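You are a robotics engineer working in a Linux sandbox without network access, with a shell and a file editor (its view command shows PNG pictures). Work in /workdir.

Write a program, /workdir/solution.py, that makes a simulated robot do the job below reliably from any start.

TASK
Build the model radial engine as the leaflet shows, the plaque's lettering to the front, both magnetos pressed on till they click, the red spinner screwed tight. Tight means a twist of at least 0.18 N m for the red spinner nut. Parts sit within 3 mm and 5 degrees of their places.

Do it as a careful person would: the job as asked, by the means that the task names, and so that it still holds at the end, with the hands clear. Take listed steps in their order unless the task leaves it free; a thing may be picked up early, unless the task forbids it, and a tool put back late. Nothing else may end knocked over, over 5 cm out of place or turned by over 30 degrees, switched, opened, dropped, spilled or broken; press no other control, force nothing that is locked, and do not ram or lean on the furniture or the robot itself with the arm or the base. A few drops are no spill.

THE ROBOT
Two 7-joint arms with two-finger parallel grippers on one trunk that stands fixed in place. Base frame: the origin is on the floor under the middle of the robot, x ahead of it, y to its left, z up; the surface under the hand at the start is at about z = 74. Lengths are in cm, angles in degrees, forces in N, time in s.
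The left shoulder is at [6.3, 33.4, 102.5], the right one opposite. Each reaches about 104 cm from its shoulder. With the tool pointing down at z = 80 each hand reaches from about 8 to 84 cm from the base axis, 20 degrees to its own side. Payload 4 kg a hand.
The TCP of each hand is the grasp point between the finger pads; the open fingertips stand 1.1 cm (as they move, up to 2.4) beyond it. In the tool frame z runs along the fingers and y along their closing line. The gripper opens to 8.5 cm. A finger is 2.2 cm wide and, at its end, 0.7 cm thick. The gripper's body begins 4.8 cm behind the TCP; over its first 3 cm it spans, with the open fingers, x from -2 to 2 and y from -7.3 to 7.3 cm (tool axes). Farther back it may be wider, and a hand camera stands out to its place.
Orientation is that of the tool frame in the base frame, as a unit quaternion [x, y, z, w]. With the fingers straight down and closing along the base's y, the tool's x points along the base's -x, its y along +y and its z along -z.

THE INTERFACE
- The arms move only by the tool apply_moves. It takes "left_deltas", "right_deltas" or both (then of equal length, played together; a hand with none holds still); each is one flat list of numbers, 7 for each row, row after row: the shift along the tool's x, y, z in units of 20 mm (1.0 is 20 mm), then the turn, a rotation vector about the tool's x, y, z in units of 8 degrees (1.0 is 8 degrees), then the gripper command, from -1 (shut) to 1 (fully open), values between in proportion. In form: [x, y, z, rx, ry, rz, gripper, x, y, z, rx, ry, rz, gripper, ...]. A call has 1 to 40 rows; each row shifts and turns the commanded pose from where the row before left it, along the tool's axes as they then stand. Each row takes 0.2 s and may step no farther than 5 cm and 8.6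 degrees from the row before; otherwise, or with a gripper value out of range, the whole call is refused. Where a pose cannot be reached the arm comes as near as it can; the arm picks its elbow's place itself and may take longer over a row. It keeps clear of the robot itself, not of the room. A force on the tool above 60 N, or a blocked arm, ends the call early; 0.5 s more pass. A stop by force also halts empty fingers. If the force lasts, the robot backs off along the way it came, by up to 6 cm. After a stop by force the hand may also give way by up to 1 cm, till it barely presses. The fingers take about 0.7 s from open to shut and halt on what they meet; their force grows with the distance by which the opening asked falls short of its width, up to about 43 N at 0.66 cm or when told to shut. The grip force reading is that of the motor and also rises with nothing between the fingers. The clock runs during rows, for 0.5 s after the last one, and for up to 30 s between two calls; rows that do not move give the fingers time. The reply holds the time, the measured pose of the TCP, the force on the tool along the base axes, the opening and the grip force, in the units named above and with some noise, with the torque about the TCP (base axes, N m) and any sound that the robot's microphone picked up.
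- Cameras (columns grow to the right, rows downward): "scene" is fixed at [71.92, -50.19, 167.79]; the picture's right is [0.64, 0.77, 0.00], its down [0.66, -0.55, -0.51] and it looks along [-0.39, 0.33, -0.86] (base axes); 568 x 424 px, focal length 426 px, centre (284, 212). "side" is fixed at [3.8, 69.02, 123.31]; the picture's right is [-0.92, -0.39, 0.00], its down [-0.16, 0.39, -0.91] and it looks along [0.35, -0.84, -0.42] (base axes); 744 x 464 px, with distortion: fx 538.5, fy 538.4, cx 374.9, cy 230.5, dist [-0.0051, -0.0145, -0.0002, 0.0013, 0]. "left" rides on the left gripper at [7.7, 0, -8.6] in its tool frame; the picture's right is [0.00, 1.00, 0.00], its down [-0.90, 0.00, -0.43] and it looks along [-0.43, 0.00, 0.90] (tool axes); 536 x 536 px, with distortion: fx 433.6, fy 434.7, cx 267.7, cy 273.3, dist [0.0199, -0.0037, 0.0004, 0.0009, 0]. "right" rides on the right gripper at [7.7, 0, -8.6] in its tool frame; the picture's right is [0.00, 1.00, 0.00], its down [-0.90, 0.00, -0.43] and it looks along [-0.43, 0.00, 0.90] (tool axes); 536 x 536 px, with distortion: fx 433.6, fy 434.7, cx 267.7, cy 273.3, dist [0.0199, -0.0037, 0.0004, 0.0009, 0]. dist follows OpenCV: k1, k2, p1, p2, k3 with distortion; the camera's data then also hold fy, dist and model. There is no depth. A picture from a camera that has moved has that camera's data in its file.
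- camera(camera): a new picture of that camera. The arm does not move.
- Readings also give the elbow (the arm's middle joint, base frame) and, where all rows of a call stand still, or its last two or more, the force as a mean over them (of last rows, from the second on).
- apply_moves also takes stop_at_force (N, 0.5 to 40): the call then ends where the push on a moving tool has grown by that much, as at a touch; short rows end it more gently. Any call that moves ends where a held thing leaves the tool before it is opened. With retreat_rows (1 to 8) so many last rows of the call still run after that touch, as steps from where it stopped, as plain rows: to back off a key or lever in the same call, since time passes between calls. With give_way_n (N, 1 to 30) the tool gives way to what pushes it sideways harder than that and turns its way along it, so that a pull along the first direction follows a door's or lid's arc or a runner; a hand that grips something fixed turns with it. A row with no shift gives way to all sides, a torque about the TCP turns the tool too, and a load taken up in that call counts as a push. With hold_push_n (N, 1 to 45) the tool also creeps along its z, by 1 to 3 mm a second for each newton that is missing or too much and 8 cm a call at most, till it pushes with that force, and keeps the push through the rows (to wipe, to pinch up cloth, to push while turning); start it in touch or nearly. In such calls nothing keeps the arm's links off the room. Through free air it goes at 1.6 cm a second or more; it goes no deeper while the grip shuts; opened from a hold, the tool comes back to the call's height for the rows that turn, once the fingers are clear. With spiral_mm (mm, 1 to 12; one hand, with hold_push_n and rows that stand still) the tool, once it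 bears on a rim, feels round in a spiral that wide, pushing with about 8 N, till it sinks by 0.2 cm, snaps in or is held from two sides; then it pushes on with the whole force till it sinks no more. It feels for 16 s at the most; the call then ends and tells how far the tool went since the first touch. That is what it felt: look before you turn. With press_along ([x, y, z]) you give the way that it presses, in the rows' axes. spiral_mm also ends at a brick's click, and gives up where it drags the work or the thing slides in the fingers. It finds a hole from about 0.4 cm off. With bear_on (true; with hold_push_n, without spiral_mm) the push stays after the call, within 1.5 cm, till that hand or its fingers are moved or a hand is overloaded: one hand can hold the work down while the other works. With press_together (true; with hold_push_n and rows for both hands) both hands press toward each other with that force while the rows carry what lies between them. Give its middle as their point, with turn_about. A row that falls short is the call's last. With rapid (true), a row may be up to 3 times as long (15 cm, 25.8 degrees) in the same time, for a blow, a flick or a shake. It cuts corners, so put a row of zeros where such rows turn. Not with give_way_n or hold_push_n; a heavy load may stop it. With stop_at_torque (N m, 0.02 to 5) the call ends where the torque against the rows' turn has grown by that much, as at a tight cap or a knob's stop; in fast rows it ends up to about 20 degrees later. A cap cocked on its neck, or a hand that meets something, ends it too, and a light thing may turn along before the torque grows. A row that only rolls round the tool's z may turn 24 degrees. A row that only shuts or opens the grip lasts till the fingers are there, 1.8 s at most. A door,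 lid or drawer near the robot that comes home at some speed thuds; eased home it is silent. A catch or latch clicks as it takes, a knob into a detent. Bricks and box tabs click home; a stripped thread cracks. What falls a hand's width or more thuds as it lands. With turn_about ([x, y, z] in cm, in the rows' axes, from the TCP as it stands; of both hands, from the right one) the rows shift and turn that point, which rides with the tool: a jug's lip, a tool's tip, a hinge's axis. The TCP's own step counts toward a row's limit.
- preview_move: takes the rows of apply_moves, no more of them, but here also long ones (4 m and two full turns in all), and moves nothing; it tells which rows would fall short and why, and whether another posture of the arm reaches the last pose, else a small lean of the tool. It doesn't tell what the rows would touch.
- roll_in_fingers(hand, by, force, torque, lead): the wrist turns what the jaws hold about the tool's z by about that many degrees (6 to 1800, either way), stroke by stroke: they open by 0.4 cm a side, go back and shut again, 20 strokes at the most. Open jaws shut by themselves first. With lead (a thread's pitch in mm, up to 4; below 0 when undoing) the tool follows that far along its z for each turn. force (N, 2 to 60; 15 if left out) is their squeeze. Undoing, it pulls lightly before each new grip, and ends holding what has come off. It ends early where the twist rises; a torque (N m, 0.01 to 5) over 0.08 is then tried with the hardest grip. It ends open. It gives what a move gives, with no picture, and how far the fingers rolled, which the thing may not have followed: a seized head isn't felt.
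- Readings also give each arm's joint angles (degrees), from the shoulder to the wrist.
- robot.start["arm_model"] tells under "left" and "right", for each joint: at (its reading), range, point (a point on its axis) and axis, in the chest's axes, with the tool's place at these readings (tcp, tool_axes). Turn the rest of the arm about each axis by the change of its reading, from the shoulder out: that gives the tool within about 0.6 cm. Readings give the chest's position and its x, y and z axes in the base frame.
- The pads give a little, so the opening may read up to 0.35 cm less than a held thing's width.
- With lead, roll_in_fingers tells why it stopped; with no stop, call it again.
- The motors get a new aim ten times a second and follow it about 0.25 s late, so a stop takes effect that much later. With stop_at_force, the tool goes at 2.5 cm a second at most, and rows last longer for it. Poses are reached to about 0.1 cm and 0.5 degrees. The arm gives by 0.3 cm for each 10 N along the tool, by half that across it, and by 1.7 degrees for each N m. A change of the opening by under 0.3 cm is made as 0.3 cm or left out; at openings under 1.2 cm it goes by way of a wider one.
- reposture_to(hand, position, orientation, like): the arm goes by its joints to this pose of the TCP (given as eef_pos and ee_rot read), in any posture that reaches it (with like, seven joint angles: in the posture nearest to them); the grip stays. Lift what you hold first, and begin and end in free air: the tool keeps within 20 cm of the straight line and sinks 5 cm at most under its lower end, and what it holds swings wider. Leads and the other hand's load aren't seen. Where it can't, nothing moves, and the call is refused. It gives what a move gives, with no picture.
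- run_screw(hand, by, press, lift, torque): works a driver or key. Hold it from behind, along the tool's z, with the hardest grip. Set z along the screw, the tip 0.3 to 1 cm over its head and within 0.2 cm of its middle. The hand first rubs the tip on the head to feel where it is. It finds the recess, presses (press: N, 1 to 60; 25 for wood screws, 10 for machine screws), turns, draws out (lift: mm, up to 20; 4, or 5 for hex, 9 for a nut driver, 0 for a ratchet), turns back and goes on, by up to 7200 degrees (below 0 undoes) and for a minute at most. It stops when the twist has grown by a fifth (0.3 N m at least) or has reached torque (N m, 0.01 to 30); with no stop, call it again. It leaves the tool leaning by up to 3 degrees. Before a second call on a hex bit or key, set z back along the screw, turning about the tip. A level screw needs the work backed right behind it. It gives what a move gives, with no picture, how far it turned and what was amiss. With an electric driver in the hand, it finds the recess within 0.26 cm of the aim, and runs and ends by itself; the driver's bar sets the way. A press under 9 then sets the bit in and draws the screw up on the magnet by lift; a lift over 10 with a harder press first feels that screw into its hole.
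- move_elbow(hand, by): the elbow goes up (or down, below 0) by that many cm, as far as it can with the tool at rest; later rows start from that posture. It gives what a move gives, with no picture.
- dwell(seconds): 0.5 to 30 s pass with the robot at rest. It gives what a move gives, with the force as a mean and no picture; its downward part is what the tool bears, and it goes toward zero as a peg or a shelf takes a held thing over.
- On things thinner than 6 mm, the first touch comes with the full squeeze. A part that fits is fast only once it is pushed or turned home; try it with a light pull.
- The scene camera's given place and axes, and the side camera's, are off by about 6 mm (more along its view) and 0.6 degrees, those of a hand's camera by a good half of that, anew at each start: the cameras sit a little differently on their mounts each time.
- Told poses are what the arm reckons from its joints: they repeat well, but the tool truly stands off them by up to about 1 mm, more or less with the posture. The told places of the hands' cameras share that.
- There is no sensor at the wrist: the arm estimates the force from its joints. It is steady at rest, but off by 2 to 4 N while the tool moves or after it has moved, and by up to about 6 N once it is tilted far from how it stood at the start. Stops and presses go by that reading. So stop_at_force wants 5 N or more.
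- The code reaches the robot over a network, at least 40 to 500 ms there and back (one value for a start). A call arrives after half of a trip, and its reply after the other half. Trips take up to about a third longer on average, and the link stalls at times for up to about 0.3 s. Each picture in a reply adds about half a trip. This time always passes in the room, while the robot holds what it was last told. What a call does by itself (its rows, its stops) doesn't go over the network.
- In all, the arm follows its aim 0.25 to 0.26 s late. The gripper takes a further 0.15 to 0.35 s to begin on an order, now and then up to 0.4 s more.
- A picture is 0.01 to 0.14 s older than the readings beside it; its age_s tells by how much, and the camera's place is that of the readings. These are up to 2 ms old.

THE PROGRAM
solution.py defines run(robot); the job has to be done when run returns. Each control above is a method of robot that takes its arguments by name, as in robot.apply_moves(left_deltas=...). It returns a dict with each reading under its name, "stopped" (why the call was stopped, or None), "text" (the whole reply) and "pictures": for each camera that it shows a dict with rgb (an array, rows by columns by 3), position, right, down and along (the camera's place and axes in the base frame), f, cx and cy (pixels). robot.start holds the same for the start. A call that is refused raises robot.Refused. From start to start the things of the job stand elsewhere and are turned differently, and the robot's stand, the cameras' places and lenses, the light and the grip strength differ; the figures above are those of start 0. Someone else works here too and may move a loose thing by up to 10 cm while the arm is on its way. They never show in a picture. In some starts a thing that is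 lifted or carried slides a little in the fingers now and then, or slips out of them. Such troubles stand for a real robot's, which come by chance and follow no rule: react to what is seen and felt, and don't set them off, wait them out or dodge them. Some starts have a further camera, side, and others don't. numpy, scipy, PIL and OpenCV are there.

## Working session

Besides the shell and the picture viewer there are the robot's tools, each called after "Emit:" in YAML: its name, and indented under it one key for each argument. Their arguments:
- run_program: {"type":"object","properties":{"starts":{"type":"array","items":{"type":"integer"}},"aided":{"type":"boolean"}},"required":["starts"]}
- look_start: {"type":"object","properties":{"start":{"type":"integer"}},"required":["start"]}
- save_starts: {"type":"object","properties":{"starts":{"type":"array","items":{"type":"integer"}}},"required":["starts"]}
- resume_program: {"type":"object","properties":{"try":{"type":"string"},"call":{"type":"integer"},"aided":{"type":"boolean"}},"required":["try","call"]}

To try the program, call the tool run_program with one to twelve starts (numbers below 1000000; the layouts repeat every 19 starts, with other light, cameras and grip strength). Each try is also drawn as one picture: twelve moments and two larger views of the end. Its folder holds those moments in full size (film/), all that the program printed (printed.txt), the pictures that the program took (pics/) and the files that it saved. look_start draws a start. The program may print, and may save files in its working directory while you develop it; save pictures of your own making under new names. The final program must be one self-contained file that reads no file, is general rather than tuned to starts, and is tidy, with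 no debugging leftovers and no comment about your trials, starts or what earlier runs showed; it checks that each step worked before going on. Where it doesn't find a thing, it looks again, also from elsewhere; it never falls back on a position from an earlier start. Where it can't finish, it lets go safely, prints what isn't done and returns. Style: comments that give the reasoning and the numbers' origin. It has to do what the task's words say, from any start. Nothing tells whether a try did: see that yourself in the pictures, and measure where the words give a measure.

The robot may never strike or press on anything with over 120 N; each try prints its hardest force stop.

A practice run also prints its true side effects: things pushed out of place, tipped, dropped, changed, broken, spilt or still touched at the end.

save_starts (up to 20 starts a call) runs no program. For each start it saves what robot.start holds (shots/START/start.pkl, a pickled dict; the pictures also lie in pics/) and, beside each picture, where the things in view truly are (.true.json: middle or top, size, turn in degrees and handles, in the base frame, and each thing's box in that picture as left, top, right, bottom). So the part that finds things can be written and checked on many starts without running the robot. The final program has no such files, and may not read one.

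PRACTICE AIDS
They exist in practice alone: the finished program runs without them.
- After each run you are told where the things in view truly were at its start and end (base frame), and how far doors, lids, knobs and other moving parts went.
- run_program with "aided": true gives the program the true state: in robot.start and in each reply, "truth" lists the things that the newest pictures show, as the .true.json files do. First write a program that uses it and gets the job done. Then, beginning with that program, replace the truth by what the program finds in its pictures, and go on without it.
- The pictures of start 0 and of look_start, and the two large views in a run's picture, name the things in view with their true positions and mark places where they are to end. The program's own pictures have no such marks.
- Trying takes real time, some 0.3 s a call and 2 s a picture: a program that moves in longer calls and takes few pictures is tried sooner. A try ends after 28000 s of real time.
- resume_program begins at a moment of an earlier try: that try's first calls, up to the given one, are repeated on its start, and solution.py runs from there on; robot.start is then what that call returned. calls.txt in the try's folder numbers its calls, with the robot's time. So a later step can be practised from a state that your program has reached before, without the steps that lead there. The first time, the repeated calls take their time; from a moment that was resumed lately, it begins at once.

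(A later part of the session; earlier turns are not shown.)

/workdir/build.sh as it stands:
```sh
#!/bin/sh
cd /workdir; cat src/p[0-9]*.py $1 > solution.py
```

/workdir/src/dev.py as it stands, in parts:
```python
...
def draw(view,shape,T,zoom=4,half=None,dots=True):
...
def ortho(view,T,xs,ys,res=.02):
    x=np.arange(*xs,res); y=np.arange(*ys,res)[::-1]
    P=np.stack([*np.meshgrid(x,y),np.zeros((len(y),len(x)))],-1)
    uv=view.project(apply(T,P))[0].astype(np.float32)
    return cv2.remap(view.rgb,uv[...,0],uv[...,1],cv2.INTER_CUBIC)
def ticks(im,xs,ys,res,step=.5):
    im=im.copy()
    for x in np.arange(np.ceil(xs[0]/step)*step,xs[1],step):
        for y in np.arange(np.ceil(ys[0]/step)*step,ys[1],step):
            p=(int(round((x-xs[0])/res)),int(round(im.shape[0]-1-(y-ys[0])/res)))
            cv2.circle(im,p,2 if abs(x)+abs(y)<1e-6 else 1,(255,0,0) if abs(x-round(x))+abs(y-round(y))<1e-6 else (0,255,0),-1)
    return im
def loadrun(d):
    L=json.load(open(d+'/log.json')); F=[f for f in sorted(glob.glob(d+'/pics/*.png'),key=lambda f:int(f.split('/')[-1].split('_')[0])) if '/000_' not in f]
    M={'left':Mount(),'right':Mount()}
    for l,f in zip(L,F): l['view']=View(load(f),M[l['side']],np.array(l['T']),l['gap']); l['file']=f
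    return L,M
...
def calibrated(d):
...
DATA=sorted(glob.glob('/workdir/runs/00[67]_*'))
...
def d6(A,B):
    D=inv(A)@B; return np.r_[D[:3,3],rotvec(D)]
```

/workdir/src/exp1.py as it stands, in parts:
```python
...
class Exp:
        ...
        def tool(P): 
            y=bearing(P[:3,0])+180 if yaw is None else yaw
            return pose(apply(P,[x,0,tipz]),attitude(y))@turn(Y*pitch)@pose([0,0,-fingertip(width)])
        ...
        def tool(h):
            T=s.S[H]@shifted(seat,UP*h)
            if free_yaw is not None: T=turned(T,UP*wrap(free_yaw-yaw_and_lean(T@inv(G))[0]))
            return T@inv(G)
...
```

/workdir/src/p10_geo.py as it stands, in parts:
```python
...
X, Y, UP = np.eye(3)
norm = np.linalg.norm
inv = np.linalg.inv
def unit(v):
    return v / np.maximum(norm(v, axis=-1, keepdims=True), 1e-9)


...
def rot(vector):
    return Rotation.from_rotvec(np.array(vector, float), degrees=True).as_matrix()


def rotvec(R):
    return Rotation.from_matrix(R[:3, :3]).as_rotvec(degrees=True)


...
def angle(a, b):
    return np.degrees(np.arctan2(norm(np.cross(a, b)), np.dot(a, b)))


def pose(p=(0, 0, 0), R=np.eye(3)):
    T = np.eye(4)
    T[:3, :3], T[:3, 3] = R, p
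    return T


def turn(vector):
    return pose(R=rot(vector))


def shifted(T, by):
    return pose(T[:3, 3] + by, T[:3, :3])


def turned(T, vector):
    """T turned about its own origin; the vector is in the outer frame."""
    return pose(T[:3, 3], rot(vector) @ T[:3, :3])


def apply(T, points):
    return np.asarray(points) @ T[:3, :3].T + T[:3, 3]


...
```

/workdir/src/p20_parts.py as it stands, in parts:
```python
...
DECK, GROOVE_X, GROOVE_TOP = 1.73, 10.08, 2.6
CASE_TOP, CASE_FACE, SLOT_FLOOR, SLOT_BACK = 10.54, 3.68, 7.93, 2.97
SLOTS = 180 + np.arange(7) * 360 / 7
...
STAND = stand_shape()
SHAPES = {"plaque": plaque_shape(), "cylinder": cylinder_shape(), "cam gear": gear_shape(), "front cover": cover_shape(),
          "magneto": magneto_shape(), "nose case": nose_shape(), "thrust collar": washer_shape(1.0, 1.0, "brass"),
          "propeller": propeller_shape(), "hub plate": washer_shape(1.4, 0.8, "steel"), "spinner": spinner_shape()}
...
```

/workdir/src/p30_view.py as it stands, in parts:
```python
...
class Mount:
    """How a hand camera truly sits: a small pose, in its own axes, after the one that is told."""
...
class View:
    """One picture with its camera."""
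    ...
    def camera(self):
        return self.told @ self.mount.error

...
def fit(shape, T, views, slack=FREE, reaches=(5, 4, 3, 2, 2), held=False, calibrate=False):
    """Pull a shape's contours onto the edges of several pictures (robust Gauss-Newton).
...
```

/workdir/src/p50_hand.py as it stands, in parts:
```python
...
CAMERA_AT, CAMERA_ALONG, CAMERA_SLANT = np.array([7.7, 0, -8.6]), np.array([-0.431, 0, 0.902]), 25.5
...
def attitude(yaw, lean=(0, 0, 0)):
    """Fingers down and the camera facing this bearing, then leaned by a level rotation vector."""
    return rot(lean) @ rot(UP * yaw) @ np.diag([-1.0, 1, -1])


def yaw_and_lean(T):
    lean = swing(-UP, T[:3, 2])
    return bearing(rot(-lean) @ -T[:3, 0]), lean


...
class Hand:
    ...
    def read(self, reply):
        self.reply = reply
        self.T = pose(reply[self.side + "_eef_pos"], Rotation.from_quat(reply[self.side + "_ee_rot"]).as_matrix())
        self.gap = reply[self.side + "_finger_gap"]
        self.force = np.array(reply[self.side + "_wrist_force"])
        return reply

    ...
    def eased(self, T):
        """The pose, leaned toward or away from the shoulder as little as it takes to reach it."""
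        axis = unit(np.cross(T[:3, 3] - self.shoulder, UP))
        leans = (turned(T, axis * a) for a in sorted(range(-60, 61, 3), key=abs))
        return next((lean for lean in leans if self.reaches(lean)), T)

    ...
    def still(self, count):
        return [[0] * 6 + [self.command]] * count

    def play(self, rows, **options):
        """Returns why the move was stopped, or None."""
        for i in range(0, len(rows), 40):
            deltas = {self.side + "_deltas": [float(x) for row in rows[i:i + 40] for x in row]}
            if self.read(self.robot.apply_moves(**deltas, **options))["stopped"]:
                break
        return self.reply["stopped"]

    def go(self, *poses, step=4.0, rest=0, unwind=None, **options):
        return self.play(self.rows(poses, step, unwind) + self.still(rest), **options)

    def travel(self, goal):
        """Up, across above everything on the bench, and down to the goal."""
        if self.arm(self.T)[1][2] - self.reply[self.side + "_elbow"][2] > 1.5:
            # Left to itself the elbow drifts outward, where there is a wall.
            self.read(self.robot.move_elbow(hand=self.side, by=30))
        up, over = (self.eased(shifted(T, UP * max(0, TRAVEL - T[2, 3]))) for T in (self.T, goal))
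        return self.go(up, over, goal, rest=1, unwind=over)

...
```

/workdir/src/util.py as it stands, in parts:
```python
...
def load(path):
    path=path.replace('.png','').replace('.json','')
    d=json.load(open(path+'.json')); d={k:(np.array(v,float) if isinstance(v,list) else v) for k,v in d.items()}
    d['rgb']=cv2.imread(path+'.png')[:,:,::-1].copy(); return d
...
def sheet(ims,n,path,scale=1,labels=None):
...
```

View /workdir/v/a.png

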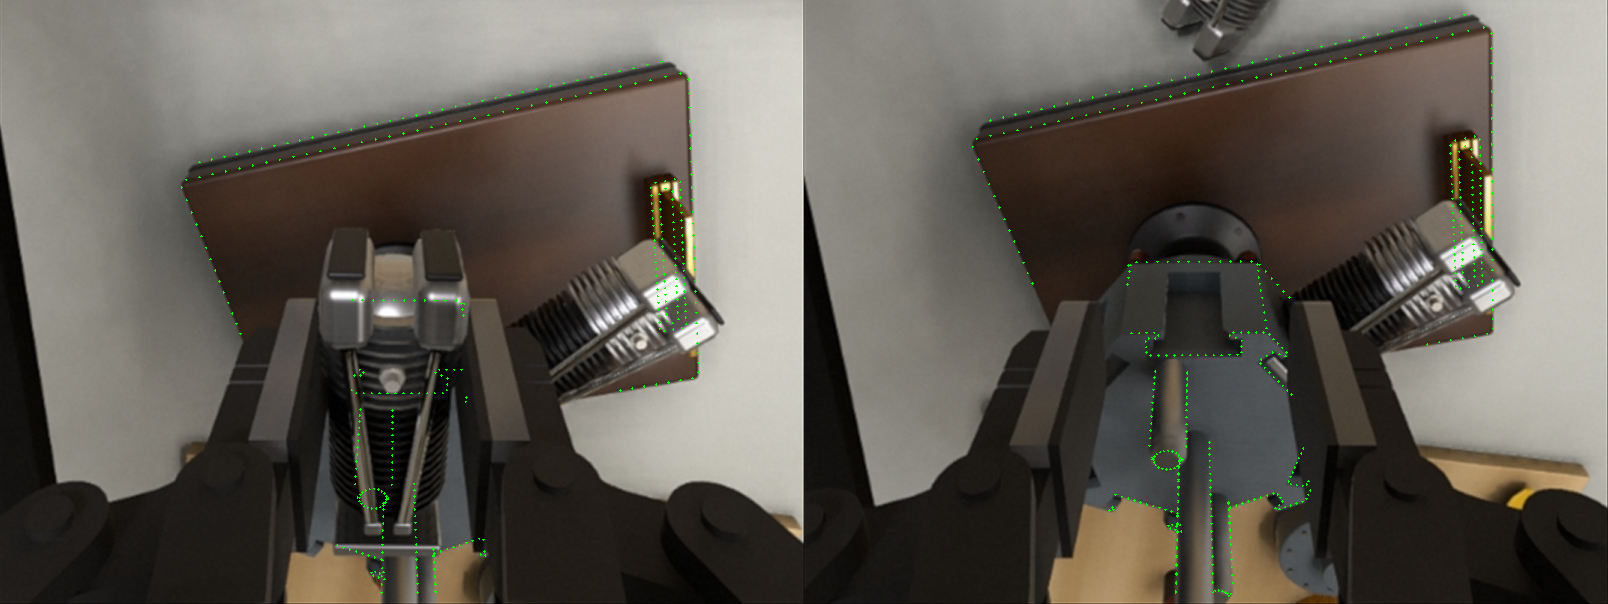

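```bash
cd /workdir && cat > /tmp/a.py <<'E'
exec(open('/workdir/src/dev.py').read())
L,M,S=calibrated('/workdir/runs/008_start19')
S0=S['right'][0]; V=[l['view'] for l in L if l['side']=='right' and l['tag'] in('stand','over cam gear','seated cam gear')]
ims=[]
for k in (4,6):
    seat=S0@turn(UP*SLOTS[k])@pose([SLOT_BACK,0,SLOT_FLOOR+1.2])
    for x in (0,.15,.3):
        P,sc=fit(SHAPES['cylinder'],seat@pose([x,0,0]),V); print(k,d6(seat,P),sc)
seat=S0@pose([GROOVE_X,0,1.9]); P,sc=fit(SHAPES['plaque'],seat,V[:4]); print(d6(seat,P),sc)
S1=S['left'][0]
for l in L:
    if l['tag'] in('over cylinder','seated cylinder'):
        T=inv(S1)@l['view'].tool; print(l['tag'],np.hypot(*T[:2,3]),T[2,3],yaw_and_lean(T))
v=[l['view'] for l in L if l['tag']=='seated cam gear'][0]
S2=fit(STAND,S0,[v],(1,1,.05,.001,.001,5))[0]
for k in (4,5,6):
    ims.append(ticks(ortho(v,S2@turn(UP*SLOTS[k])@pose(UP*CASE_TOP),(1.5,4.5),(-2,2),.008),(1.5,4.5),(-2,2),.008))
v=[l['view'] for l in L if l['tag']=='seated cylinder'][0]
S2=fit(STAND,S1,[v],(1,1,.05,.001,.001,5))[0]
ims.append(ticks(ortho(v,S2@turn(UP*SLOTS[4])@pose(UP*CASE_TOP),(1.5,4.5),(-2,2),.008),(1.5,4.5),(-2,2),.008))
sheet(ims,4,'/workdir/v/a.png')
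E
python3 /tmp/a.py
```

```text
4 [ 0.065  0.007 -0.04   0.681 -2.24   0.467] 0.42317840375607857
4 [ 0.126  0.026  0.076  0.271  0.251 -0.119] 0.5010970142020302
4 [ 0.317  0.035  0.12   0.743  1.066 -0.414] 0.4445220206750012
6 [ 0.099  0.018 -0.083  1.261 -1.591  0.037] 0.4312691344974687
6 [ 0.147  0.042  0.105  0.662 -0.357 -0.102] 0.5101378346777645
6 [ 0.357  0.024 -0.132  0.347 -3.564 -0.084] 0.42396191492551805
[ 0.045 -0.023  0.052 -0.394 -2.234  0.256] 0.5757533093813536
over cylinder 6.960895823475415 15.303395993319214 (np.float64(-154.1291127719254), array([ 0.007, -0.114,  0.   ]))
seated cylinder 7.045630985222921 10.803395870183238 (np.float64(-153.7676678371548), array([-0.411, -0.716,  0.   ]))
over cylinder 6.351211823741906 15.263399654879308 (np.float64(-102.7022602205983), array([ 0.013, -0.256,  0.   ]))
seated cylinder 5.863061214996084 9.823399969207884 (np.float64(-102.70225799793327), array([-4.02 ,  0.367,  0.   ]))
over cylinder 5.447714986812034 15.323406798658596 (np.float64(-52.00471989770552), array([-0.094,  0.066,  0.   ]))
seated cylinder 5.680784125497568 10.753406852993152 (np.float64(-50.58861837943432), array([-0.296, -0.631,  0.   ]))
```

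View /workdir/v/a.png

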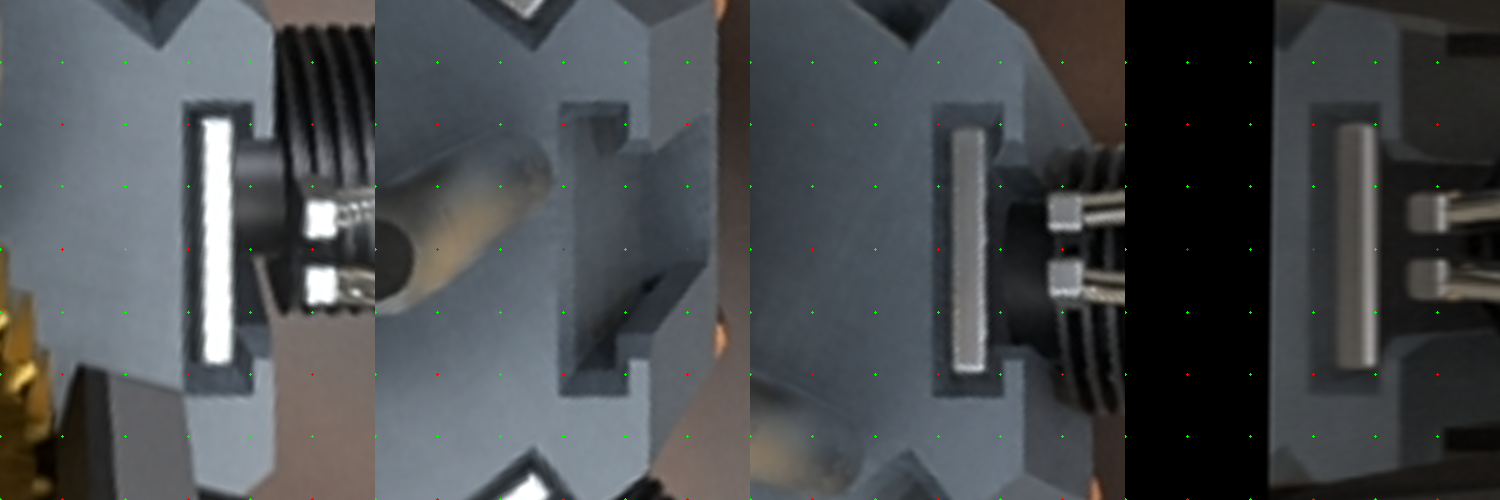

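```bash
cd /workdir
cat > src/exp2.py <<'E'

np.set_printoptions(precision=2,suppress=True,linewidth=200)
def run(robot):
    L=Hand(robot,'left'); R=Hand(robot,'right'); rng=np.random.default_rng(1)
    R.travel(pose([36,-40,106],attitude(-60))); H=L
    def e(T): return '(%3d %3d %3d|%2d)'%(*((H.T-T)[:3,3]*100),10*norm(rotvec(inv(T)@H.T)))
    for i in range(9):
        T=H.eased(pose([rng.uniform(32,62),rng.uniform(-14,14),101],attitude(rng.uniform(0,360))))
        H.travel(shifted(T,[5,3,6])); H.go(shifted(T,UP*2),rest=1); o=[e(shifted(T,UP*2))]
        H.play(H.still(4)); o.append(e(shifted(T,UP*2)))
        for h in (1.5,1,.5,0,-.5): H.go(shifted(T,UP*h),rest=1); o.append(e(shifted(T,UP*h)))
        print('A',*o,H.force)
        H.travel(shifted(T,[5,3,6])); o=[]
        for k in range(3):
            H.go(turned(shifted(T,[.3,.3,1.2]),UP*1),shifted(T,UP*.8),shifted(T,UP*.8),T,rest=1,step=2); o.append(e(T))
        H.go(shifted(T,-UP*.5),step=.1); o.append(e(shifted(T,-UP*.5)))
        print('B',*o,H.force)
E
./build.sh src/exp2.py
```

```text
(no output)
```

Emit:
run_program:
  starts: [19]
  aided: true

```text
start 19: the program ran to its end; ended at 235 s after 119 calls; force stops 0; side effects: none; picture: runs/009_start19/film.png
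truly, at the start (base frame, cm): engine stand middle [37.4, -11.4, 83.9], turned 109.0 degrees; engine cylinder middle [29.0, 15.3, 76.3], turned -19.0 degrees; engine cylinder middle [25.9, 8.6, 76.2], turned -30.0 degrees; engine cylinder middle [26.8, 2.5, 76.2], turned -4.0 degrees; engine cylinder middle [38.0, 21.7, 76.3], turned 2.0 degrees; engine cylinder middle [44.3, 10.3, 76.3], turned -81.0 degrees; engine cylinder middle [40.8, 28.8, 75.3], turned 4.0 degrees; engine cylinder middle [38.8, 11.5, 76.3], turned 64.0 degrees; brass plaque middle [47.5, 9.0, 76.2], turned -88.0 degrees; cam gear middle [45.0, -36.8, 75.6], turned 178.0 degrees; front cover middle [44.5, -28.8, 76.3], turned -94.0 degrees; nose case middle [43.4, -45.0, 76.0], turned -94.0 degrees; thrust collar middle [37.2, -39.1, 75.4], turned -121.0 degrees; wooden propeller middle [52.0, -36.8, 75.6], turned -94.0 degrees; hub plate middle [34.7, -45.1, 75.3], turned -174.0 degrees; magneto middle [36.2, -26.6, 76.0], turned 73.0 degrees
truly, at the end (base frame, cm): engine stand middle [37.4, -11.4, 83.9], turned 109.0 degrees; engine cylinder middle [29.0, 15.3, 76.3], turned -19.0 degrees; engine cylinder middle [25.9, 8.6, 76.2], turned -30.0 degrees; engine cylinder middle [26.8, 2.5, 76.2], turned -4.0 degrees; engine cylinder middle [38.0, 21.7, 76.3], turned 2.0 degrees; engine cylinder middle [44.3, 10.3, 76.3], turned -81.0 degrees; engine cylinder middle [40.8, 28.8, 75.3], turned 4.0 degrees; engine cylinder middle [38.8, 11.5, 76.3], turned 64.0 degrees; brass plaque middle [47.5, 9.0, 76.2], turned -88.0 degrees; cam gear middle [45.0, -36.8, 75.6], turned 178.0 degrees; front cover middle [44.5, -28.8, 76.3], turned -94.0 degrees; nose case middle [43.4, -45.0, 76.0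], turned -94.0 degrees; thrust collar middle [37.2, -39.1, 75.4], turned -121.0 degrees; wooden propeller middle [52.0, -36.8, 75.6], turned -94.0 degrees; hub plate middle [34.7, -45.1, 75.3], turned -174.0 degrees; magneto middle [36.2, -26.6, 76.0], turned 73.0 degrees
A ( -7   4  -1| 0) ( -3   5  -1| 0) (  6  -6  -4| 0) ( -3   0   6| 0) (  1   0  -1| 0) (  0   1  -1| 4) (  0   0  -1| 0) [-0.5 -0.9  1.1]
B (  3  -6  -6| 2) (  0   5   3| 3) (  3  -3  -3| 1) (  0  -3   9| 1) [ 0.3 -1.7 -0.3]
A ( -1   5   3| 2) (  0   6   3| 2) ( -1  -4   1| 2) (  8   0  -6| 5) ( -4  -4   1| 1) ( -1  -1   1| 1) ( -1   1   1| 1) [ 0.5 -0.8 -0.3]
B (  2  -3  -1| 2) (  3   1   1| 1) ( -1  -4  -4| 3) (  1   1   6| 3) [ 0.5 -0.1  0.1]
A (  0  -7   3| 3) (  4  -3   1| 2) (  5  -4   4| 2) (  1   0   6| 3) ( -3   2  -3| 2) ( -4   1  -1| 4) (  5  -3   1| 4) [-1.2 -0.6 -0.7]
B (  2  -5   6| 4) (  4   1  -1| 2) (  0  -1   1| 4) ( -2   2  -4| 4) [-1.3  0.1 -0.1]
A ( -1   1  -4| 3) (  2   2  -4| 2) ( -1   3   4| 2) (  4   0  -1| 2) ( -1  -1   0| 5) ( -8   0   1| 3) (  3  -1  -6| 3) [-0.4 -0.6  0.7]
B ( -4  -7  -4| 3) (  1   2   1| 1) ( -1  -1  -1| 1) (  0  -1   0| 0) [ 0.3 -0.9 -0.7]
A (  0  -2  -1| 5) (  2  -1  -1| 5) ( -1   1  -9| 3) ( -2   0   6| 2) (  0   0   1| 3) (  0   4  -6| 4) (  3   5   1| 2) [ 0.1 -1.2 -0.6]
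B ( -3  -2  -9| 3) (  9  -1   4| 3) ( -2   3   0| 3) (  1  -3   4| 2) [ 0.6 -1.3 -0.5]
A ( -1   0   0| 1) (  1   0   1| 1) ( -1   3  -1| 4) (  2   4   1| 1) ( -2  -7   1| 1) (  1   2   4| 1) (  4   0  -1| 1) [-0.1 -0.2 -0.8]
B (  0   0   3| 2) (  4  -6   1| 3) ( -3   5   0| 0) (  0   0   1| 1) [ 0.7 -0.6 -0.8]
A ( -7   4   1| 2) ( -4   6   1| 2) (  0  -5   1| 1) (  0  -1  -1| 2) (  0   0   0| 5) (  0   0   3| 2) ( -8   2  -1| 2) [-0.3 -0.3 -1.1]
B (  1   0   1| 4) (  4   1  -1| 1) ( -5   0  -3| 3) ( -3   3   4| 4) [ 0.9 -0.3 -0.4]
A (  0   2   3| 1) (  0   2   1| 1) (  0   1   3| 1) (  0  -7  -7| 4) (  4  10   9| 1) (  1   0  -9| 1) (  0  -4   6| 1) [-0.7 -0.2 -1. ]
B ( -6  -2  -1| 5) (  9   2  -3| 3) ( -3   0   4| 1) ( -2  -1   0| 1) [ 0.7 -1.1  0.5]
A (-10  -4  -1| 3) ( -9  -3   0| 3) (  1  -4  -1| 5) (  8  -1   7| 4) ( -3   4  -7| 4) (  2  -8   0| 5) ( -4   9   3| 4) [ 0.  -0.1 -0.5]
B ( -7  -2  -4| 3) (  7   5   3| 4) ( -7  -3   1| 4) (  3  -2  -3| 4) [ 0.  -0.6  0.1]
```

```bash
cd /workdir && head -8 runs/009_start19/printed.txt
```

```text
A ( -7   4  -1| 0) ( -3   5  -1| 0) (  6  -6  -4| 0) ( -3   0   6| 0) (  1   0  -1| 0) (  0   1  -1| 4) (  0   0  -1| 0) [-0.5 -0.9  1.1]
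B (  3  -6  -6| 2) (  0   5   3| 3) (  3  -3  -3| 1) (  0  -3   9| 1) [ 0.3 -1.7 -0.3]
A ( -1   5   3| 2) (  0   6   3| 2) ( -1  -4   1| 2) (  8   0  -6| 5) ( -4  -4   1| 1) ( -1  -1   1| 1) ( -1   1   1| 1) [ 0.5 -0.8 -0.3]
B (  2  -3  -1| 2) (  3   1   1| 1) ( -1  -4  -4| 3) (  1   1   6| 3) [ 0.5 -0.1  0.1]
A (  0  -7   3| 3) (  4  -3   1| 2) (  5  -4   4| 2) (  1   0   6| 3) ( -3   2  -3| 2) ( -4   1  -1| 4) (  5  -3   1| 4) [-1.2 -0.6 -0.7]
B (  2  -5   6| 4) (  4   1  -1| 2) (  0  -1   1| 4) ( -2   2  -4| 4) [-1.3  0.1 -0.1]
A ( -1   1  -4| 3) (  2   2  -4| 2) ( -1   3   4| 2) (  4   0  -1| 2) ( -1  -1   0| 5) ( -8   0   1| 3) (  3  -1  -6| 3) [-0.4 -0.6  0.7]
B ( -4  -7  -4| 3) (  1   2   1| 1) ( -1  -1  -1| 1) (  0  -1   0| 0) [ 0.3 -0.9 -0.7]
```

```bash
cd /workdir && grep -n camera runs/008_start19/calls.txt | sed -n '15,20p'; cat > solution.py <<'E'
import numpy as np
def run(robot):
    print(list(robot.start.keys()))
    for i in range(7):
        r=robot.apply_moves(left_deltas=[0,0,.15*(i>0),0,0,0,-1]+[0,0,0,0,0,0,-1]*2)
        print(r['left_eef_pos'],r['left_wrist_force'],r['left_moment'],r['left_joint angles'],r['left_elbow'],r['right_elbow']); robot.camera(camera='left')
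    robot.camera(camera='scene')
E
```

```text
52:52 108.7 s camera
54:54 111.0 s camera
62:62 129.9 s camera
67:67 143.4 s camera
70:70 147.6 s camera
72:72 153.8 s camera
```

Emit:
resume_program:
  try: "008_start19"
  call: 62
  aided: true

```text
start 19: the program ran to its end; ended at 145 s after 15 calls; force stops 0; side effects: engine cylinder is still touched; picture: runs/010_start19/film.png
truly, at the start (base frame, cm): engine stand middle [37.4, -11.4, 83.9], turned 109.0 degrees; engine cylinder middle [29.0, 15.3, 76.3], turned -19.0 degrees; engine cylinder middle [25.9, 8.6, 76.2], turned -30.0 degrees; engine cylinder middle [26.8, 2.5, 76.2], turned -4.0 degrees; engine cylinder middle [38.0, 21.7, 76.3], turned 2.0 degrees; engine cylinder middle [44.3, 10.3, 76.3], turned -81.0 degrees; engine cylinder middle [40.8, 28.8, 75.3], turned 4.0 degrees; engine cylinder middle [38.8, 11.5, 76.3], turned 64.0 degrees; brass plaque middle [47.5, 9.0, 76.2], turned -88.0 degrees; cam gear middle [45.0, -36.8, 75.6], turned 178.0 degrees; front cover middle [44.5, -28.8, 76.3], turned -94.0 degrees; nose case middle [43.4, -45.0, 76.0], turned -94.0 degrees; thrust collar middle [37.2, -39.1, 75.4], turned -121.0 degrees; wooden propeller middle [52.0, -36.8, 75.6], turned -94.0 degrees; hub plate middle [34.7, -45.1, 75.3], turned -174.0 degrees; magneto middle [36.2, -26.6, 76.0], turned 73.0 degrees
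truly, at the end (base frame, cm): engine stand middle [37.4, -11.4, 83.9], turned 109.0 degrees; engine cylinder middle [29.0, 15.3, 76.3], turned -19.0 degrees; engine cylinder middle [25.9, 8.6, 76.2], turned -30.0 degrees; engine cylinder middle [26.8, 2.5, 76.2], turned -4.0 degrees; engine cylinder middle [38.0, 21.7, 76.3], turned 2.0 degrees; engine cylinder middle [34.4, -6.3, 86.0], turned 94.0 degrees; engine cylinder middle [40.8, 28.8, 75.3], turned 4.0 degrees; engine cylinder middle [39.4, -7.9, 83.3], turned 44.0 degrees; brass plaque middle [44.6, -9.0, 77.3], turned 108.0 degrees; cam gear middle [45.0, -36.8, 75.6], turned 178.0 degrees; front cover middle [44.5, -28.8, 76.3], turned -94.0 degrees; nose case middle [43.4, -45.0, 76.0], turned -94.0 degrees; thrust collar middle [37.2, -39.1, 75.4], turned -121.0 degrees; wooden propeller middle [52.0, -36.8, 75.6], turned -94.0 degrees; hub plate middle [34.7, -45.1, 75.3], turned -174.0 degrees; magneto middle [36.2, -26.6, 76.0], turned 73.0 degrees
['stopped', 'text', 'time_s', 'left_eef_pos', 'left_ee_rot', 'left_wrist_force', 'left_moment', 'left_finger_gap', 'left_grasp_force', 'left_joint angles', 'left_elbow', 'right_eef_pos', 'right_ee_rot', 'right_wrist_force', 'right_moment', 'right_finger_gap', 'right_grasp_force', 'right_joint angles', 'right_elbow', 'chest position', 'chest axes', 'taken', 'truth', 'pictures', 'arm_model']
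[34.27, -5.91, 89.23] [0.1, -1.0, -0.2] [0.5, -0.17, 0.04] [67.3, 32.7, 20.5, 93.4, -12.9, 56.2, -138.5] [15.41, 12.1, 137.81] [6.1, -33.68, 144.61]
[34.28, -5.92, 88.93] [0.1, 0.0, -1.1] [0.36, -0.16, 0.24] [67.3, 32.9, 20.4, 93.6, -13.0, 55.8, -138.4] [15.49, 11.91, 137.69] [6.1, -33.68, 144.61]
[34.29, -5.92, 88.61] [-0.7, -1.5, -1.2] [0.49, -0.21, 0.26] [67.2, 33.2, 20.4, 93.8, -13.1, 55.3, -138.3] [15.5, 11.8, 137.6] [6.1, -33.68, 144.61]
[34.27, -5.95, 88.3] [0.0, -1.2, -1.7] [0.52, -0.12, 0.23] [67.1, 33.5, 20.3, 94.1, -13.2, 54.9, -138.2] [15.6, 11.69, 137.51] [6.1, -33.68, 144.61]
[34.31, -5.91, 88.07] [0.3, -0.5, -1.1] [0.42, -0.04, 0.09] [67.1, 33.7, 20.2, 94.2, -13.3, 54.5, -138.1] [15.7, 11.62, 137.39] [6.1, -33.68, 144.61]
[34.28, -5.9, 87.77] [0.6, -0.7, -1.5] [0.54, 0.0, 0.02] [67.0, 33.9, 20.1, 94.5, -13.4, 54.0, -138.0] [15.81, 11.38, 137.3] [6.1, -33.68, 144.61]
[34.3, -5.89, 87.46] [0.2, -0.3, -1.3] [0.35, 0.03, 0.07] [67.0, 34.2, 20.1, 94.7, -13.6, 53.5, -137.9] [15.81, 11.3, 137.19] [6.1, -33.68, 144.61]
```

```bash
cd /workdir && cat > /tmp/a.py <<'E'
exec(open('/workdir/src/dev.py').read())
L,M,S=calibrated('/workdir/runs/008_start19')
ims=[]; ov=[l for l in L if l['tag']=='over cylinder']
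for k in range(3):
    v=ov[k]['view']
    G=pose([(-3.95,-3.25,-2.45)[k],(0,-.2,-.06)[k],1.52],np.diag([1.,-1,-1]))
    G2,sc=fit(SHAPES['cylinder'],G,[v],(.5,.1,.5,3,5,2),(5,4,3,2,2),held=True); print(k,G2[:3,3],rotvec(G2@inv(G)),round(sc,3))
    v.rgb=(255*(v.rgb/255.)**.6).astype(np.uint8)
    ims.append(draw(v,SHAPES['cylinder'],v.tool@G2,800)[:,150:650])
    print((inv(v.tool)@v.told)[:3])
sheet(ims,3,'/workdir/v/a.png')
E
python3 /tmp/a.py
```

```text
0 [-3.924  0.005  1.485] [ 0.794 -0.334  0.35 ] 0.622
[[-0.    -0.903 -0.43   7.618]
 [ 1.    -0.001  0.001  0.006]
 [-0.001 -0.43   0.903 -8.536]]
1 [-3.182 -0.192  1.466] [0.988 1.045 0.58 ] 0.52
[[-0.    -0.903 -0.43   7.615]
 [ 1.    -0.001  0.    -0.111]
 [-0.001 -0.43   0.903 -8.501]]
2 [-2.388 -0.064  1.493] [ 0.187 -0.564  0.13 ] 0.517
[[ 0.    -0.902 -0.431  7.717]
 [ 1.     0.    -0.    -0.05 ]
 [ 0.    -0.431  0.902 -8.494]]
```

View /workdir/v/a.png

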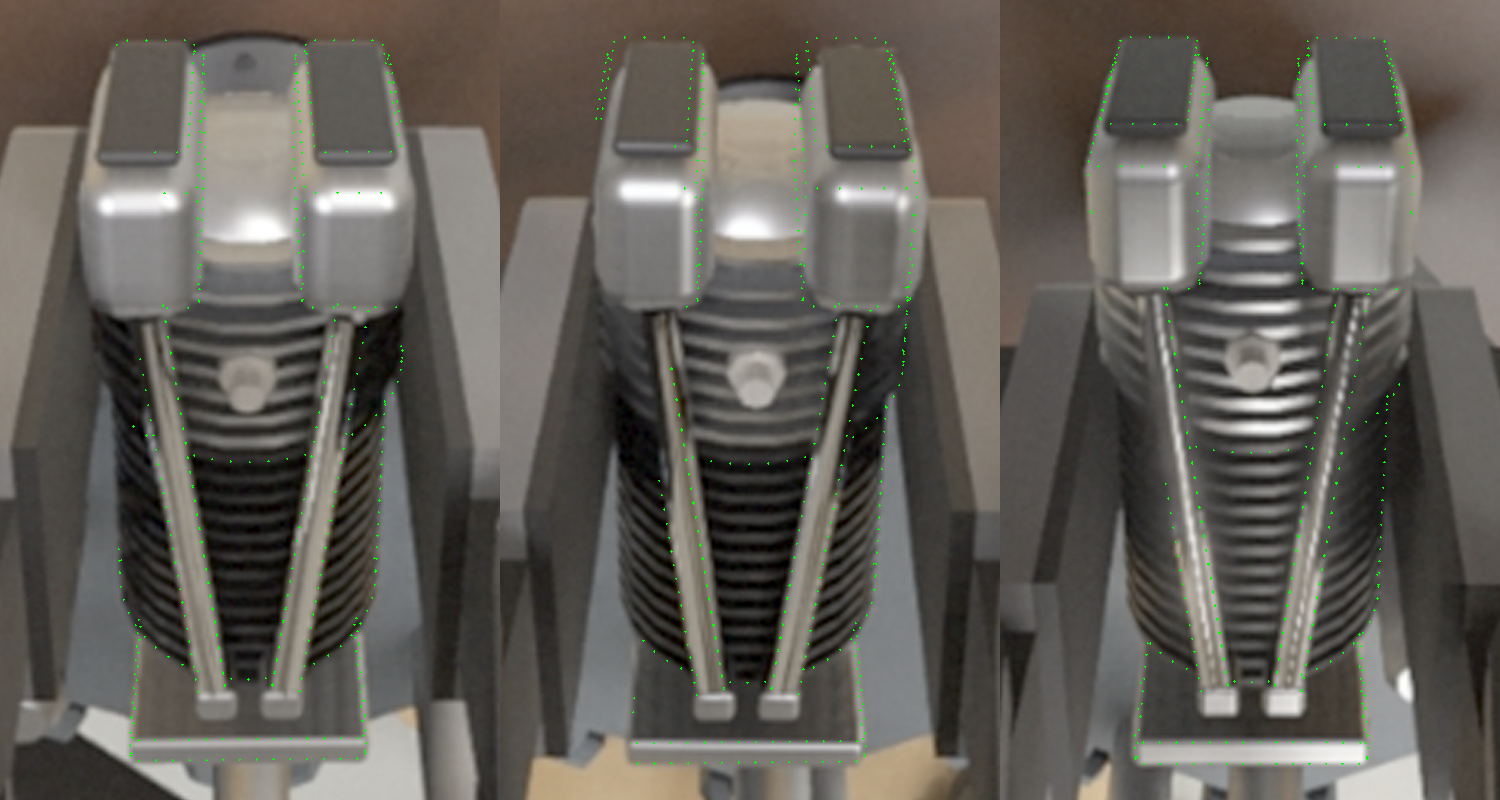

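```bash
cd /workdir && cat > /tmp/a.py <<'E'
exec(open('/workdir/src/dev.py').read())
for d in ['/workdir/runs/008_start19']+DATA[3:6]:
  L,M=loadrun(d)
  for side in M:
    a=np.array([d6(l['view'].tool,l['view'].told) for l in L if l['side']==side]); print(side,a.mean(0),a.std(0))
for s in range(3):
    st=pickle.load(open(f'/workdir/shots/{s}/start.pkl','rb'))
    for side in M:
        T=pose(st[side+'_eef_pos'],Rotation.from_quat(st[side+'_ee_rot']).as_matrix()); print(d6(T,View(st['pictures'][side],Mount()).told))
for f in sorted(glob.glob('/workdir/runs/010_start19/pics/*left.json'))[-7:]: d=json.load(open(f)); print(d['position'],d['along'],d.get('age_s'))
E
python3 /tmp/a.py
```

```text
left [  7.654  -0.013  -8.497 -19.994 -19.969  88.427] [0.053 0.076 0.027 0.109 0.07  0.043]
right [  7.668   0.02   -8.59  -19.999 -20.011  88.424] [0.033 0.024 0.032 0.095 0.084 0.035]
left [  7.674   0.021  -8.496 -19.948 -19.977  88.431] [0.06  0.053 0.02  0.088 0.113 0.055]
right [  7.697   0.031  -8.591 -20.064 -20.037  88.416] [0.031 0.03  0.021 0.095 0.065 0.074]
left [  7.627  -0.02   -8.485 -20.017 -19.995  88.318] [0.052 0.058 0.023 0.095 0.086 0.039]
right [  7.697  -0.037  -8.593 -20.032 -19.932  88.349] [0.033 0.037 0.029 0.084 0.062 0.054]
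left [  7.588   0.045  -8.323 -20.04  -20.013  88.347] [0.059 0.054 0.026 0.076 0.081 0.045]
right [  7.637   0.013  -8.599 -20.029 -19.913  88.397] [0.033 0.03  0.019 0.066 0.068 0.058]
[  7.633   0.033  -8.505 -20.024 -19.917  88.363]
[  7.723  -0.013  -8.596 -19.907 -19.973  88.313]
[  7.73   -0.05   -8.52  -19.956 -19.835  88.453]
[  7.65    0.04   -8.56  -19.992 -19.829  88.462]
[  7.603  -0.04   -8.525 -20.049 -19.947  88.422]
[  7.727  -0.013  -8.605 -19.959 -20.029  88.409]
[33.38, 1.62, 97.73] [0.0477, -0.4268, -0.9031] 0.026
[33.4, 1.65, 97.46] [0.0479, -0.4266, -0.9032] 0.041
[33.43, 1.66, 97.12] [0.0477, -0.4268, -0.9031] 0.049
[33.43, 1.63, 96.84] [0.0476, -0.4265, -0.9033] 0.021
[33.43, 1.62, 96.58] [0.0477, -0.4268, -0.9031] 0.042
[33.42, 1.66, 96.25] [0.0477, -0.4265, -0.9032] 0.02
[33.41, 1.64, 95.96] [0.0479, -0.4268, -0.9031] 0.039
```

```bash
cd /workdir && cat > /tmp/a.py <<'E'
exec(open('/workdir/src/dev.py').read())
for d in ['/workdir/runs/008_start19']+DATA:
  L,M=loadrun(d); o=[]
  for side in M:
    ls=[l for l in L if l['side']==side]
    R=np.concatenate([np.c_[l['view'].tool[:3,:3],np.eye(3)] for l in ls]); y=np.concatenate([l['view'].told[:3,3]-apply(l['view'].tool,CAMERA_AT) for l in ls])
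    x=np.linalg.solve(R.T@R+np.diag([.01,.01,3,0,0,0]),R.T@y); o+=[side,x.round(2),(y-R@x).reshape(-1,3).std(0)]
  print(*o)
E
python3 /tmp/a.py
```

```text
left [-0.02  0.    0.01 -0.07 -0.06 -0.1 ] [0.023 0.019 0.026] right [-0.03 -0.    0.    0.03  0.03 -0.  ] [0.023 0.015 0.028]
left [-0.02 -0.01 -0.   -0.04 -0.08 -0.12] [0.019 0.018 0.014] right [-0.02  0.    0.    0.01  0.05 -0.  ] [0.022 0.015 0.02 ]
left [-0.02  0.01 -0.   -0.1  -0.04 -0.13] [0.018 0.022 0.019] right [-0.01 -0.02 -0.01  0.04  0.05 -0.01] [0.026 0.023 0.028]
left [-0.03 -0.    0.   -0.04 -0.04 -0.08] [0.023 0.029 0.022] right [-0.   -0.01  0.    0.03  0.04 -0.  ] [0.027 0.025 0.029]
left [-0.03  0.01 -0.   -0.05 -0.06 -0.11] [0.023 0.02  0.017] right [-0.02 -0.   -0.    0.03  0.04 -0.01] [0.023 0.02  0.02 ]
left [-0.03 -0.01 -0.    0.08 -0.   -0.12] [0.019 0.019 0.015] right [-0.03 -0.01  0.   -0.05 -0.02 -0.  ] [0.032 0.022 0.028]
left [-0.08 -0.01  0.02 -0.05  0.07 -0.26] [0.021 0.028 0.024] right [-0.02  0.01  0.    0.05 -0.02  0.  ] [0.015 0.026 0.019]
left [-0.02  0.01 -0.    0.1  -0.01 -0.11] [0.02  0.014 0.018] right [-0.02 -0.01  0.   -0.03 -0.01 -0.01] [0.022 0.013 0.019]
left [-0.02  0.   -0.    0.03  0.09 -0.11] [0.015 0.019 0.018] right [-0.02  0.01 -0.   -0.   -0.05 -0.  ] [0.024 0.024 0.021]
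left [-0.02 -0.01  0.    0.03 -0.07 -0.09] [0.019 0.022 0.02 ] right [-0.02 -0.   -0.   -0.02  0.03 -0.  ] [0.025 0.015 0.02 ]
left [-0.02 -0.    0.    0.06 -0.02 -0.08] [0.016 0.018 0.022] right [-0.03  0.01 -0.   -0.05 -0.   -0.  ] [0.02  0.019 0.025]
```

```bash
cd /workdir && cat > /tmp/a.py <<'E'
exec(open('/workdir/src/dev.py').read())
L,M,S=calibrated('/workdir/runs/008_start19'); S1=S['left'][0]; C=SHAPES['cylinder']
g=lambda t:[l['view'] for l in L if l['tag']==t]
ov,se,af,pre=g('over cylinder'),g('seated cylinder'),g('after cylinder'),g('cylinder')
for k,slot in ((0,4),(2,6)):
    G=pose([(-3.95,-3.25,-2.45)[k],(0,-.2,-.06)[k],1.52],np.diag([1.,-1,-1]))
    for v in (ov[k],se[k]):
        v.tool=v.told@inv(pose([7.68,0,-8.6],rot([-20,-20,88.4])))
        best=max((fit(C,shifted(G,[x,0,z]),[v],(.5,.1,.5,3,5,2),(5,4,3,2,2),held=True) for x in (-.1,0,.1) for z in (-.1,0,.1)),key=lambda r:r[1])
        S2,s2=fit(STAND,S1,[v],(1,1,.5,.001,.001,5),(8,6,4,3,2,2)); seat=S2@turn(UP*SLOTS[slot])
        print(k,d6(pose(R=G[:3,:3]),best[0]),round(best[1],2),'in stand',d6(seat,v.tool@best[0]),S2[2,3].round(2),s2.round(2))
    P=v.tool@best[0]
    for V in ([af[k]],[se[k],af[k]]):
        best=max((fit(C,P@pose([x,0,z]),V) for x in (-.1,0,.1) for z in (-.1,0,.1)),key=lambda r:r[1]); S2,s2=fit(STAND,S1,V,(1,1,.5,.001,.001,5),(8,6,4,3,2,2))
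        print('  after',len(V),d6(S2@turn(UP*SLOTS[slot]),best[0]),round(best[1],2),S2[2,3].round(2))
E
python3 /tmp/a.py
```

```text
0 [-3.866  0.012 -1.416  0.85   0.39  -0.377] 0.62 in stand [ 3.103  0.004 13.771  0.755  0.261 -0.295] 73.98 0.53
0 [-3.924  0.022 -1.345  0.718  1.595 -0.525] 0.54 in stand [ 3.073  0.031  9.183 -0.06   1.129 -0.057] 74.01 0.71
  after 1 [ 3.139  0.001  9.298  0.124  2.231 -0.116] 0.53 73.91
  after 2 [3.119 0.015 9.238 0.032 1.63  0.091] 0.55 74.01
2 [-2.413  0.029 -1.385  0.195  0.441 -0.051] 0.5 in stand [ 3.07   0.102 13.781  0.318  0.495 -0.551] 73.99 0.56
2 [-2.564  0.027 -1.406 -0.57   2.127 -0.19 ] 0.44 in stand [ 2.992 -0.032  9.177 -0.88   2.795  1.182] 74.03 0.65
  after 1 [ 3.167 -0.018  9.391 -1.203  2.524  0.176] 0.54 73.97
  after 2 [ 3.139 -0.019  9.305 -0.806  1.829  0.397] 0.5 73.98
```

```bash
cd /workdir && cat > solution.py <<'E'
import numpy as np
def run(robot):
    for i in range(10):
        r=robot.apply_moves(left_deltas=[-.03*(i>0),0,.8*(i==0),0,0,0,-1]+[0,0,0,0,0,0,-1]*3)
        print(r['left_eef_pos'],r['left_wrist_force'],r['left_moment'])
        if i%3==0: robot.camera(camera='left')
E
```

```text
(no output)
```

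Emit:
resume_program:
  try: "008_start19"
  call: 62
  aided: true

```text
start 19: the program ran to its end; ended at 150 s after 14 calls; force stops 0; side effects: engine cylinder is still touched; picture: runs/011_start19/film.png
truly, at the start (base frame, cm): engine stand middle [37.4, -11.4, 83.9], turned 109.0 degrees; engine cylinder middle [29.0, 15.3, 76.3], turned -19.0 degrees; engine cylinder middle [25.9, 8.6, 76.2], turned -30.0 degrees; engine cylinder middle [26.8, 2.5, 76.2], turned -4.0 degrees; engine cylinder middle [38.0, 21.7, 76.3], turned 2.0 degrees; engine cylinder middle [44.3, 10.3, 76.3], turned -81.0 degrees; engine cylinder middle [40.8, 28.8, 75.3], turned 4.0 degrees; engine cylinder middle [38.8, 11.5, 76.3], turned 64.0 degrees; brass plaque middle [47.5, 9.0, 76.2], turned -88.0 degrees; cam gear middle [45.0, -36.8, 75.6], turned 178.0 degrees; front cover middle [44.5, -28.8, 76.3], turned -94.0 degrees; nose case middle [43.4, -45.0, 76.0], turned -94.0 degrees; thrust collar middle [37.2, -39.1, 75.4], turned -121.0 degrees; wooden propeller middle [52.0, -36.8, 75.6], turned -94.0 degrees; hub plate middle [34.7, -45.1, 75.3], turned -174.0 degrees; magneto middle [36.2, -26.6, 76.0], turned 73.0 degrees
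truly, at the end (base frame, cm): engine stand middle [37.4, -11.4, 83.9], turned 109.0 degrees; engine cylinder middle [29.0, 15.3, 76.3], turned -19.0 degrees; engine cylinder middle [25.9, 8.6, 76.2], turned -30.0 degrees; engine cylinder middle [26.8, 2.5, 76.2], turned -4.0 degrees; engine cylinder middle [38.0, 21.7, 76.3], turned 2.0 degrees; engine cylinder middle [34.4, -6.3, 86.1], turned 95.0 degrees; engine cylinder middle [40.8, 28.8, 75.3], turned 4.0 degrees; engine cylinder middle [39.4, -7.9, 83.3], turned 44.0 degrees; brass plaque middle [44.6, -9.0, 77.3], turned 108.0 degrees; cam gear middle [45.0, -36.8, 75.6], turned 178.0 degrees; front cover middle [44.5, -28.8, 76.3], turned -94.0 degrees; nose case middle [43.4, -45.0, 76.0], turned -94.0 degrees; thrust collar middle [37.2, -39.1, 75.4], turned -121.0 degrees; wooden propeller middle [52.0, -36.8, 75.6], turned -94.0 degrees; hub plate middle [34.7, -45.1, 75.3], turned -174.0 degrees; magneto middle [36.2, -26.6, 76.0], turned 73.0 degrees
[34.31, -5.92, 87.68] [0.2, 0.2, -0.5] [0.13, -0.1, 0.05]
[34.31, -5.92, 87.68] [0.1, 0.3, -0.6] [0.12, -0.11, 0.05]
[34.29, -5.93, 87.66] [0.4, 2.8, 0.1] [0.15, -0.11, 0.06]
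[34.3, -5.93, 87.65] [-0.7, 4.0, 0.5] [0.1, -0.09, 0.03]
[34.3, -5.93, 87.63] [-0.4, 5.4, 0.8] [0.14, -0.08, 0.02]
[34.3, -5.95, 87.58] [-0.5, 5.3, 0.6] [0.15, -0.11, 0.03]
[34.29, -5.95, 87.58] [0.0, 6.4, -0.3] [0.16, -0.11, 0.05]
[34.29, -5.95, 87.57] [-1.1, 7.1, 0.0] [0.16, -0.11, 0.01]
[34.29, -5.96, 87.56] [-0.9, 8.6, 0.2] [0.16, -0.1, 0.02]
[34.3, -5.96, 87.55] [-0.8, 8.3, 0.2] [0.18, -0.11, 0.02]
```

```bash
cd /workdir
cat > /tmp/cyl.py <<'E'
exec(open('/workdir/src/dev.py').read())
C=SHAPES['cylinder']; items=[]
for d in DATA:
    L,M,S=calibrated(d)
    for i in range(1,8):
        ls=[l for l in L if l['tag']==i]
        if len(ls)<2: continue
        t=ls[0]['truth'][i]
        if t['name']!='engine cylinder' or not (t['tilt']<3 or abs(t['tilt']-90)<2 or t['tilt']>177): continue
        V=[l['view'] for l in ls]; P=pose(t['centre'],rot(UP*t['yaw']))
        best=max((fit(C,P@turn(UP*f)@turn(X*t['tilt']*sg)@pose([-2.98+x,0,-.1]),V,reaches=(6,5,4,3,2,2)) for x in (-.15,0,.15) for sg in ((1,-1) if abs(t['tilt']-90)<2 else (1,)) for f in ((0,180) if t['tilt']>5 else (0,))),key=lambda r:r[1])
        print(d[-7:],i,t['tilt'],round(best[1],2),end='; ')
        if best[1]>.45: items.append([best[0],V,t['tilt']])
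pickle.dump(items,open('/tmp/cyl.pkl','wb'))
E
python3 /tmp/cyl.py; cat > /tmp/a.py <<'E'
exec(open('/workdir/src/dev.py').read())
items=pickle.load(open('/tmp/cyl.pkl','rb'))
def avg(F,nrm,xs,ys,lim):
    a=[]
    for T,V,tilt in items:
        for v in V:
          for m in (1,-1):
            Tm=T@np.diag([1,m,1,1.]); e=unit(apply(inv(Tm),v.camera[:3,3])-[3,0,0])
            if angle(e,nrm)<lim: a.append(ortho(v,Tm@F,xs,ys,.009).astype(float))
    print(len(a)); return ticks((255*(np.mean(a,0)/255)**.7).astype(np.uint8),xs,ys,.009)
xs=(-.4,6.4); ys=(-1.7,1.7)
sheet([avg(pose(UP*1.3),UP,xs,ys,22),avg(pose(-Y*.9,rot(X*90)),-Y,xs,ys,22),avg(pose(UP*1.3),unit(np.array([.45,0,.9])),xs,ys,8),avg(pose(-UP*.5),-UP,xs,ys,22)],2,'/workdir/v/a.png')
E
python3 /tmp/a.py
```

```text
start24 2 180 0.51; start24 3 0 0.56; start28 3 0 0.58; start28 4 90 0.55; start28 6 0 0.6; start19 6 90 0.53; start21 3 0 0.64; start21 6 0 0.59; start29 2 90 0.54; start29 6 0 0.57; start30 5 0 0.6; start30 6 0 0.62; start31 2 90 0.47; start31 3 0 0.57; start31 6 0 0.6; start34 6 0 0.63; start36 3 0 0.62; start36 5 90 0.56; start36 6 0 0.58; 24
5
28
2
```

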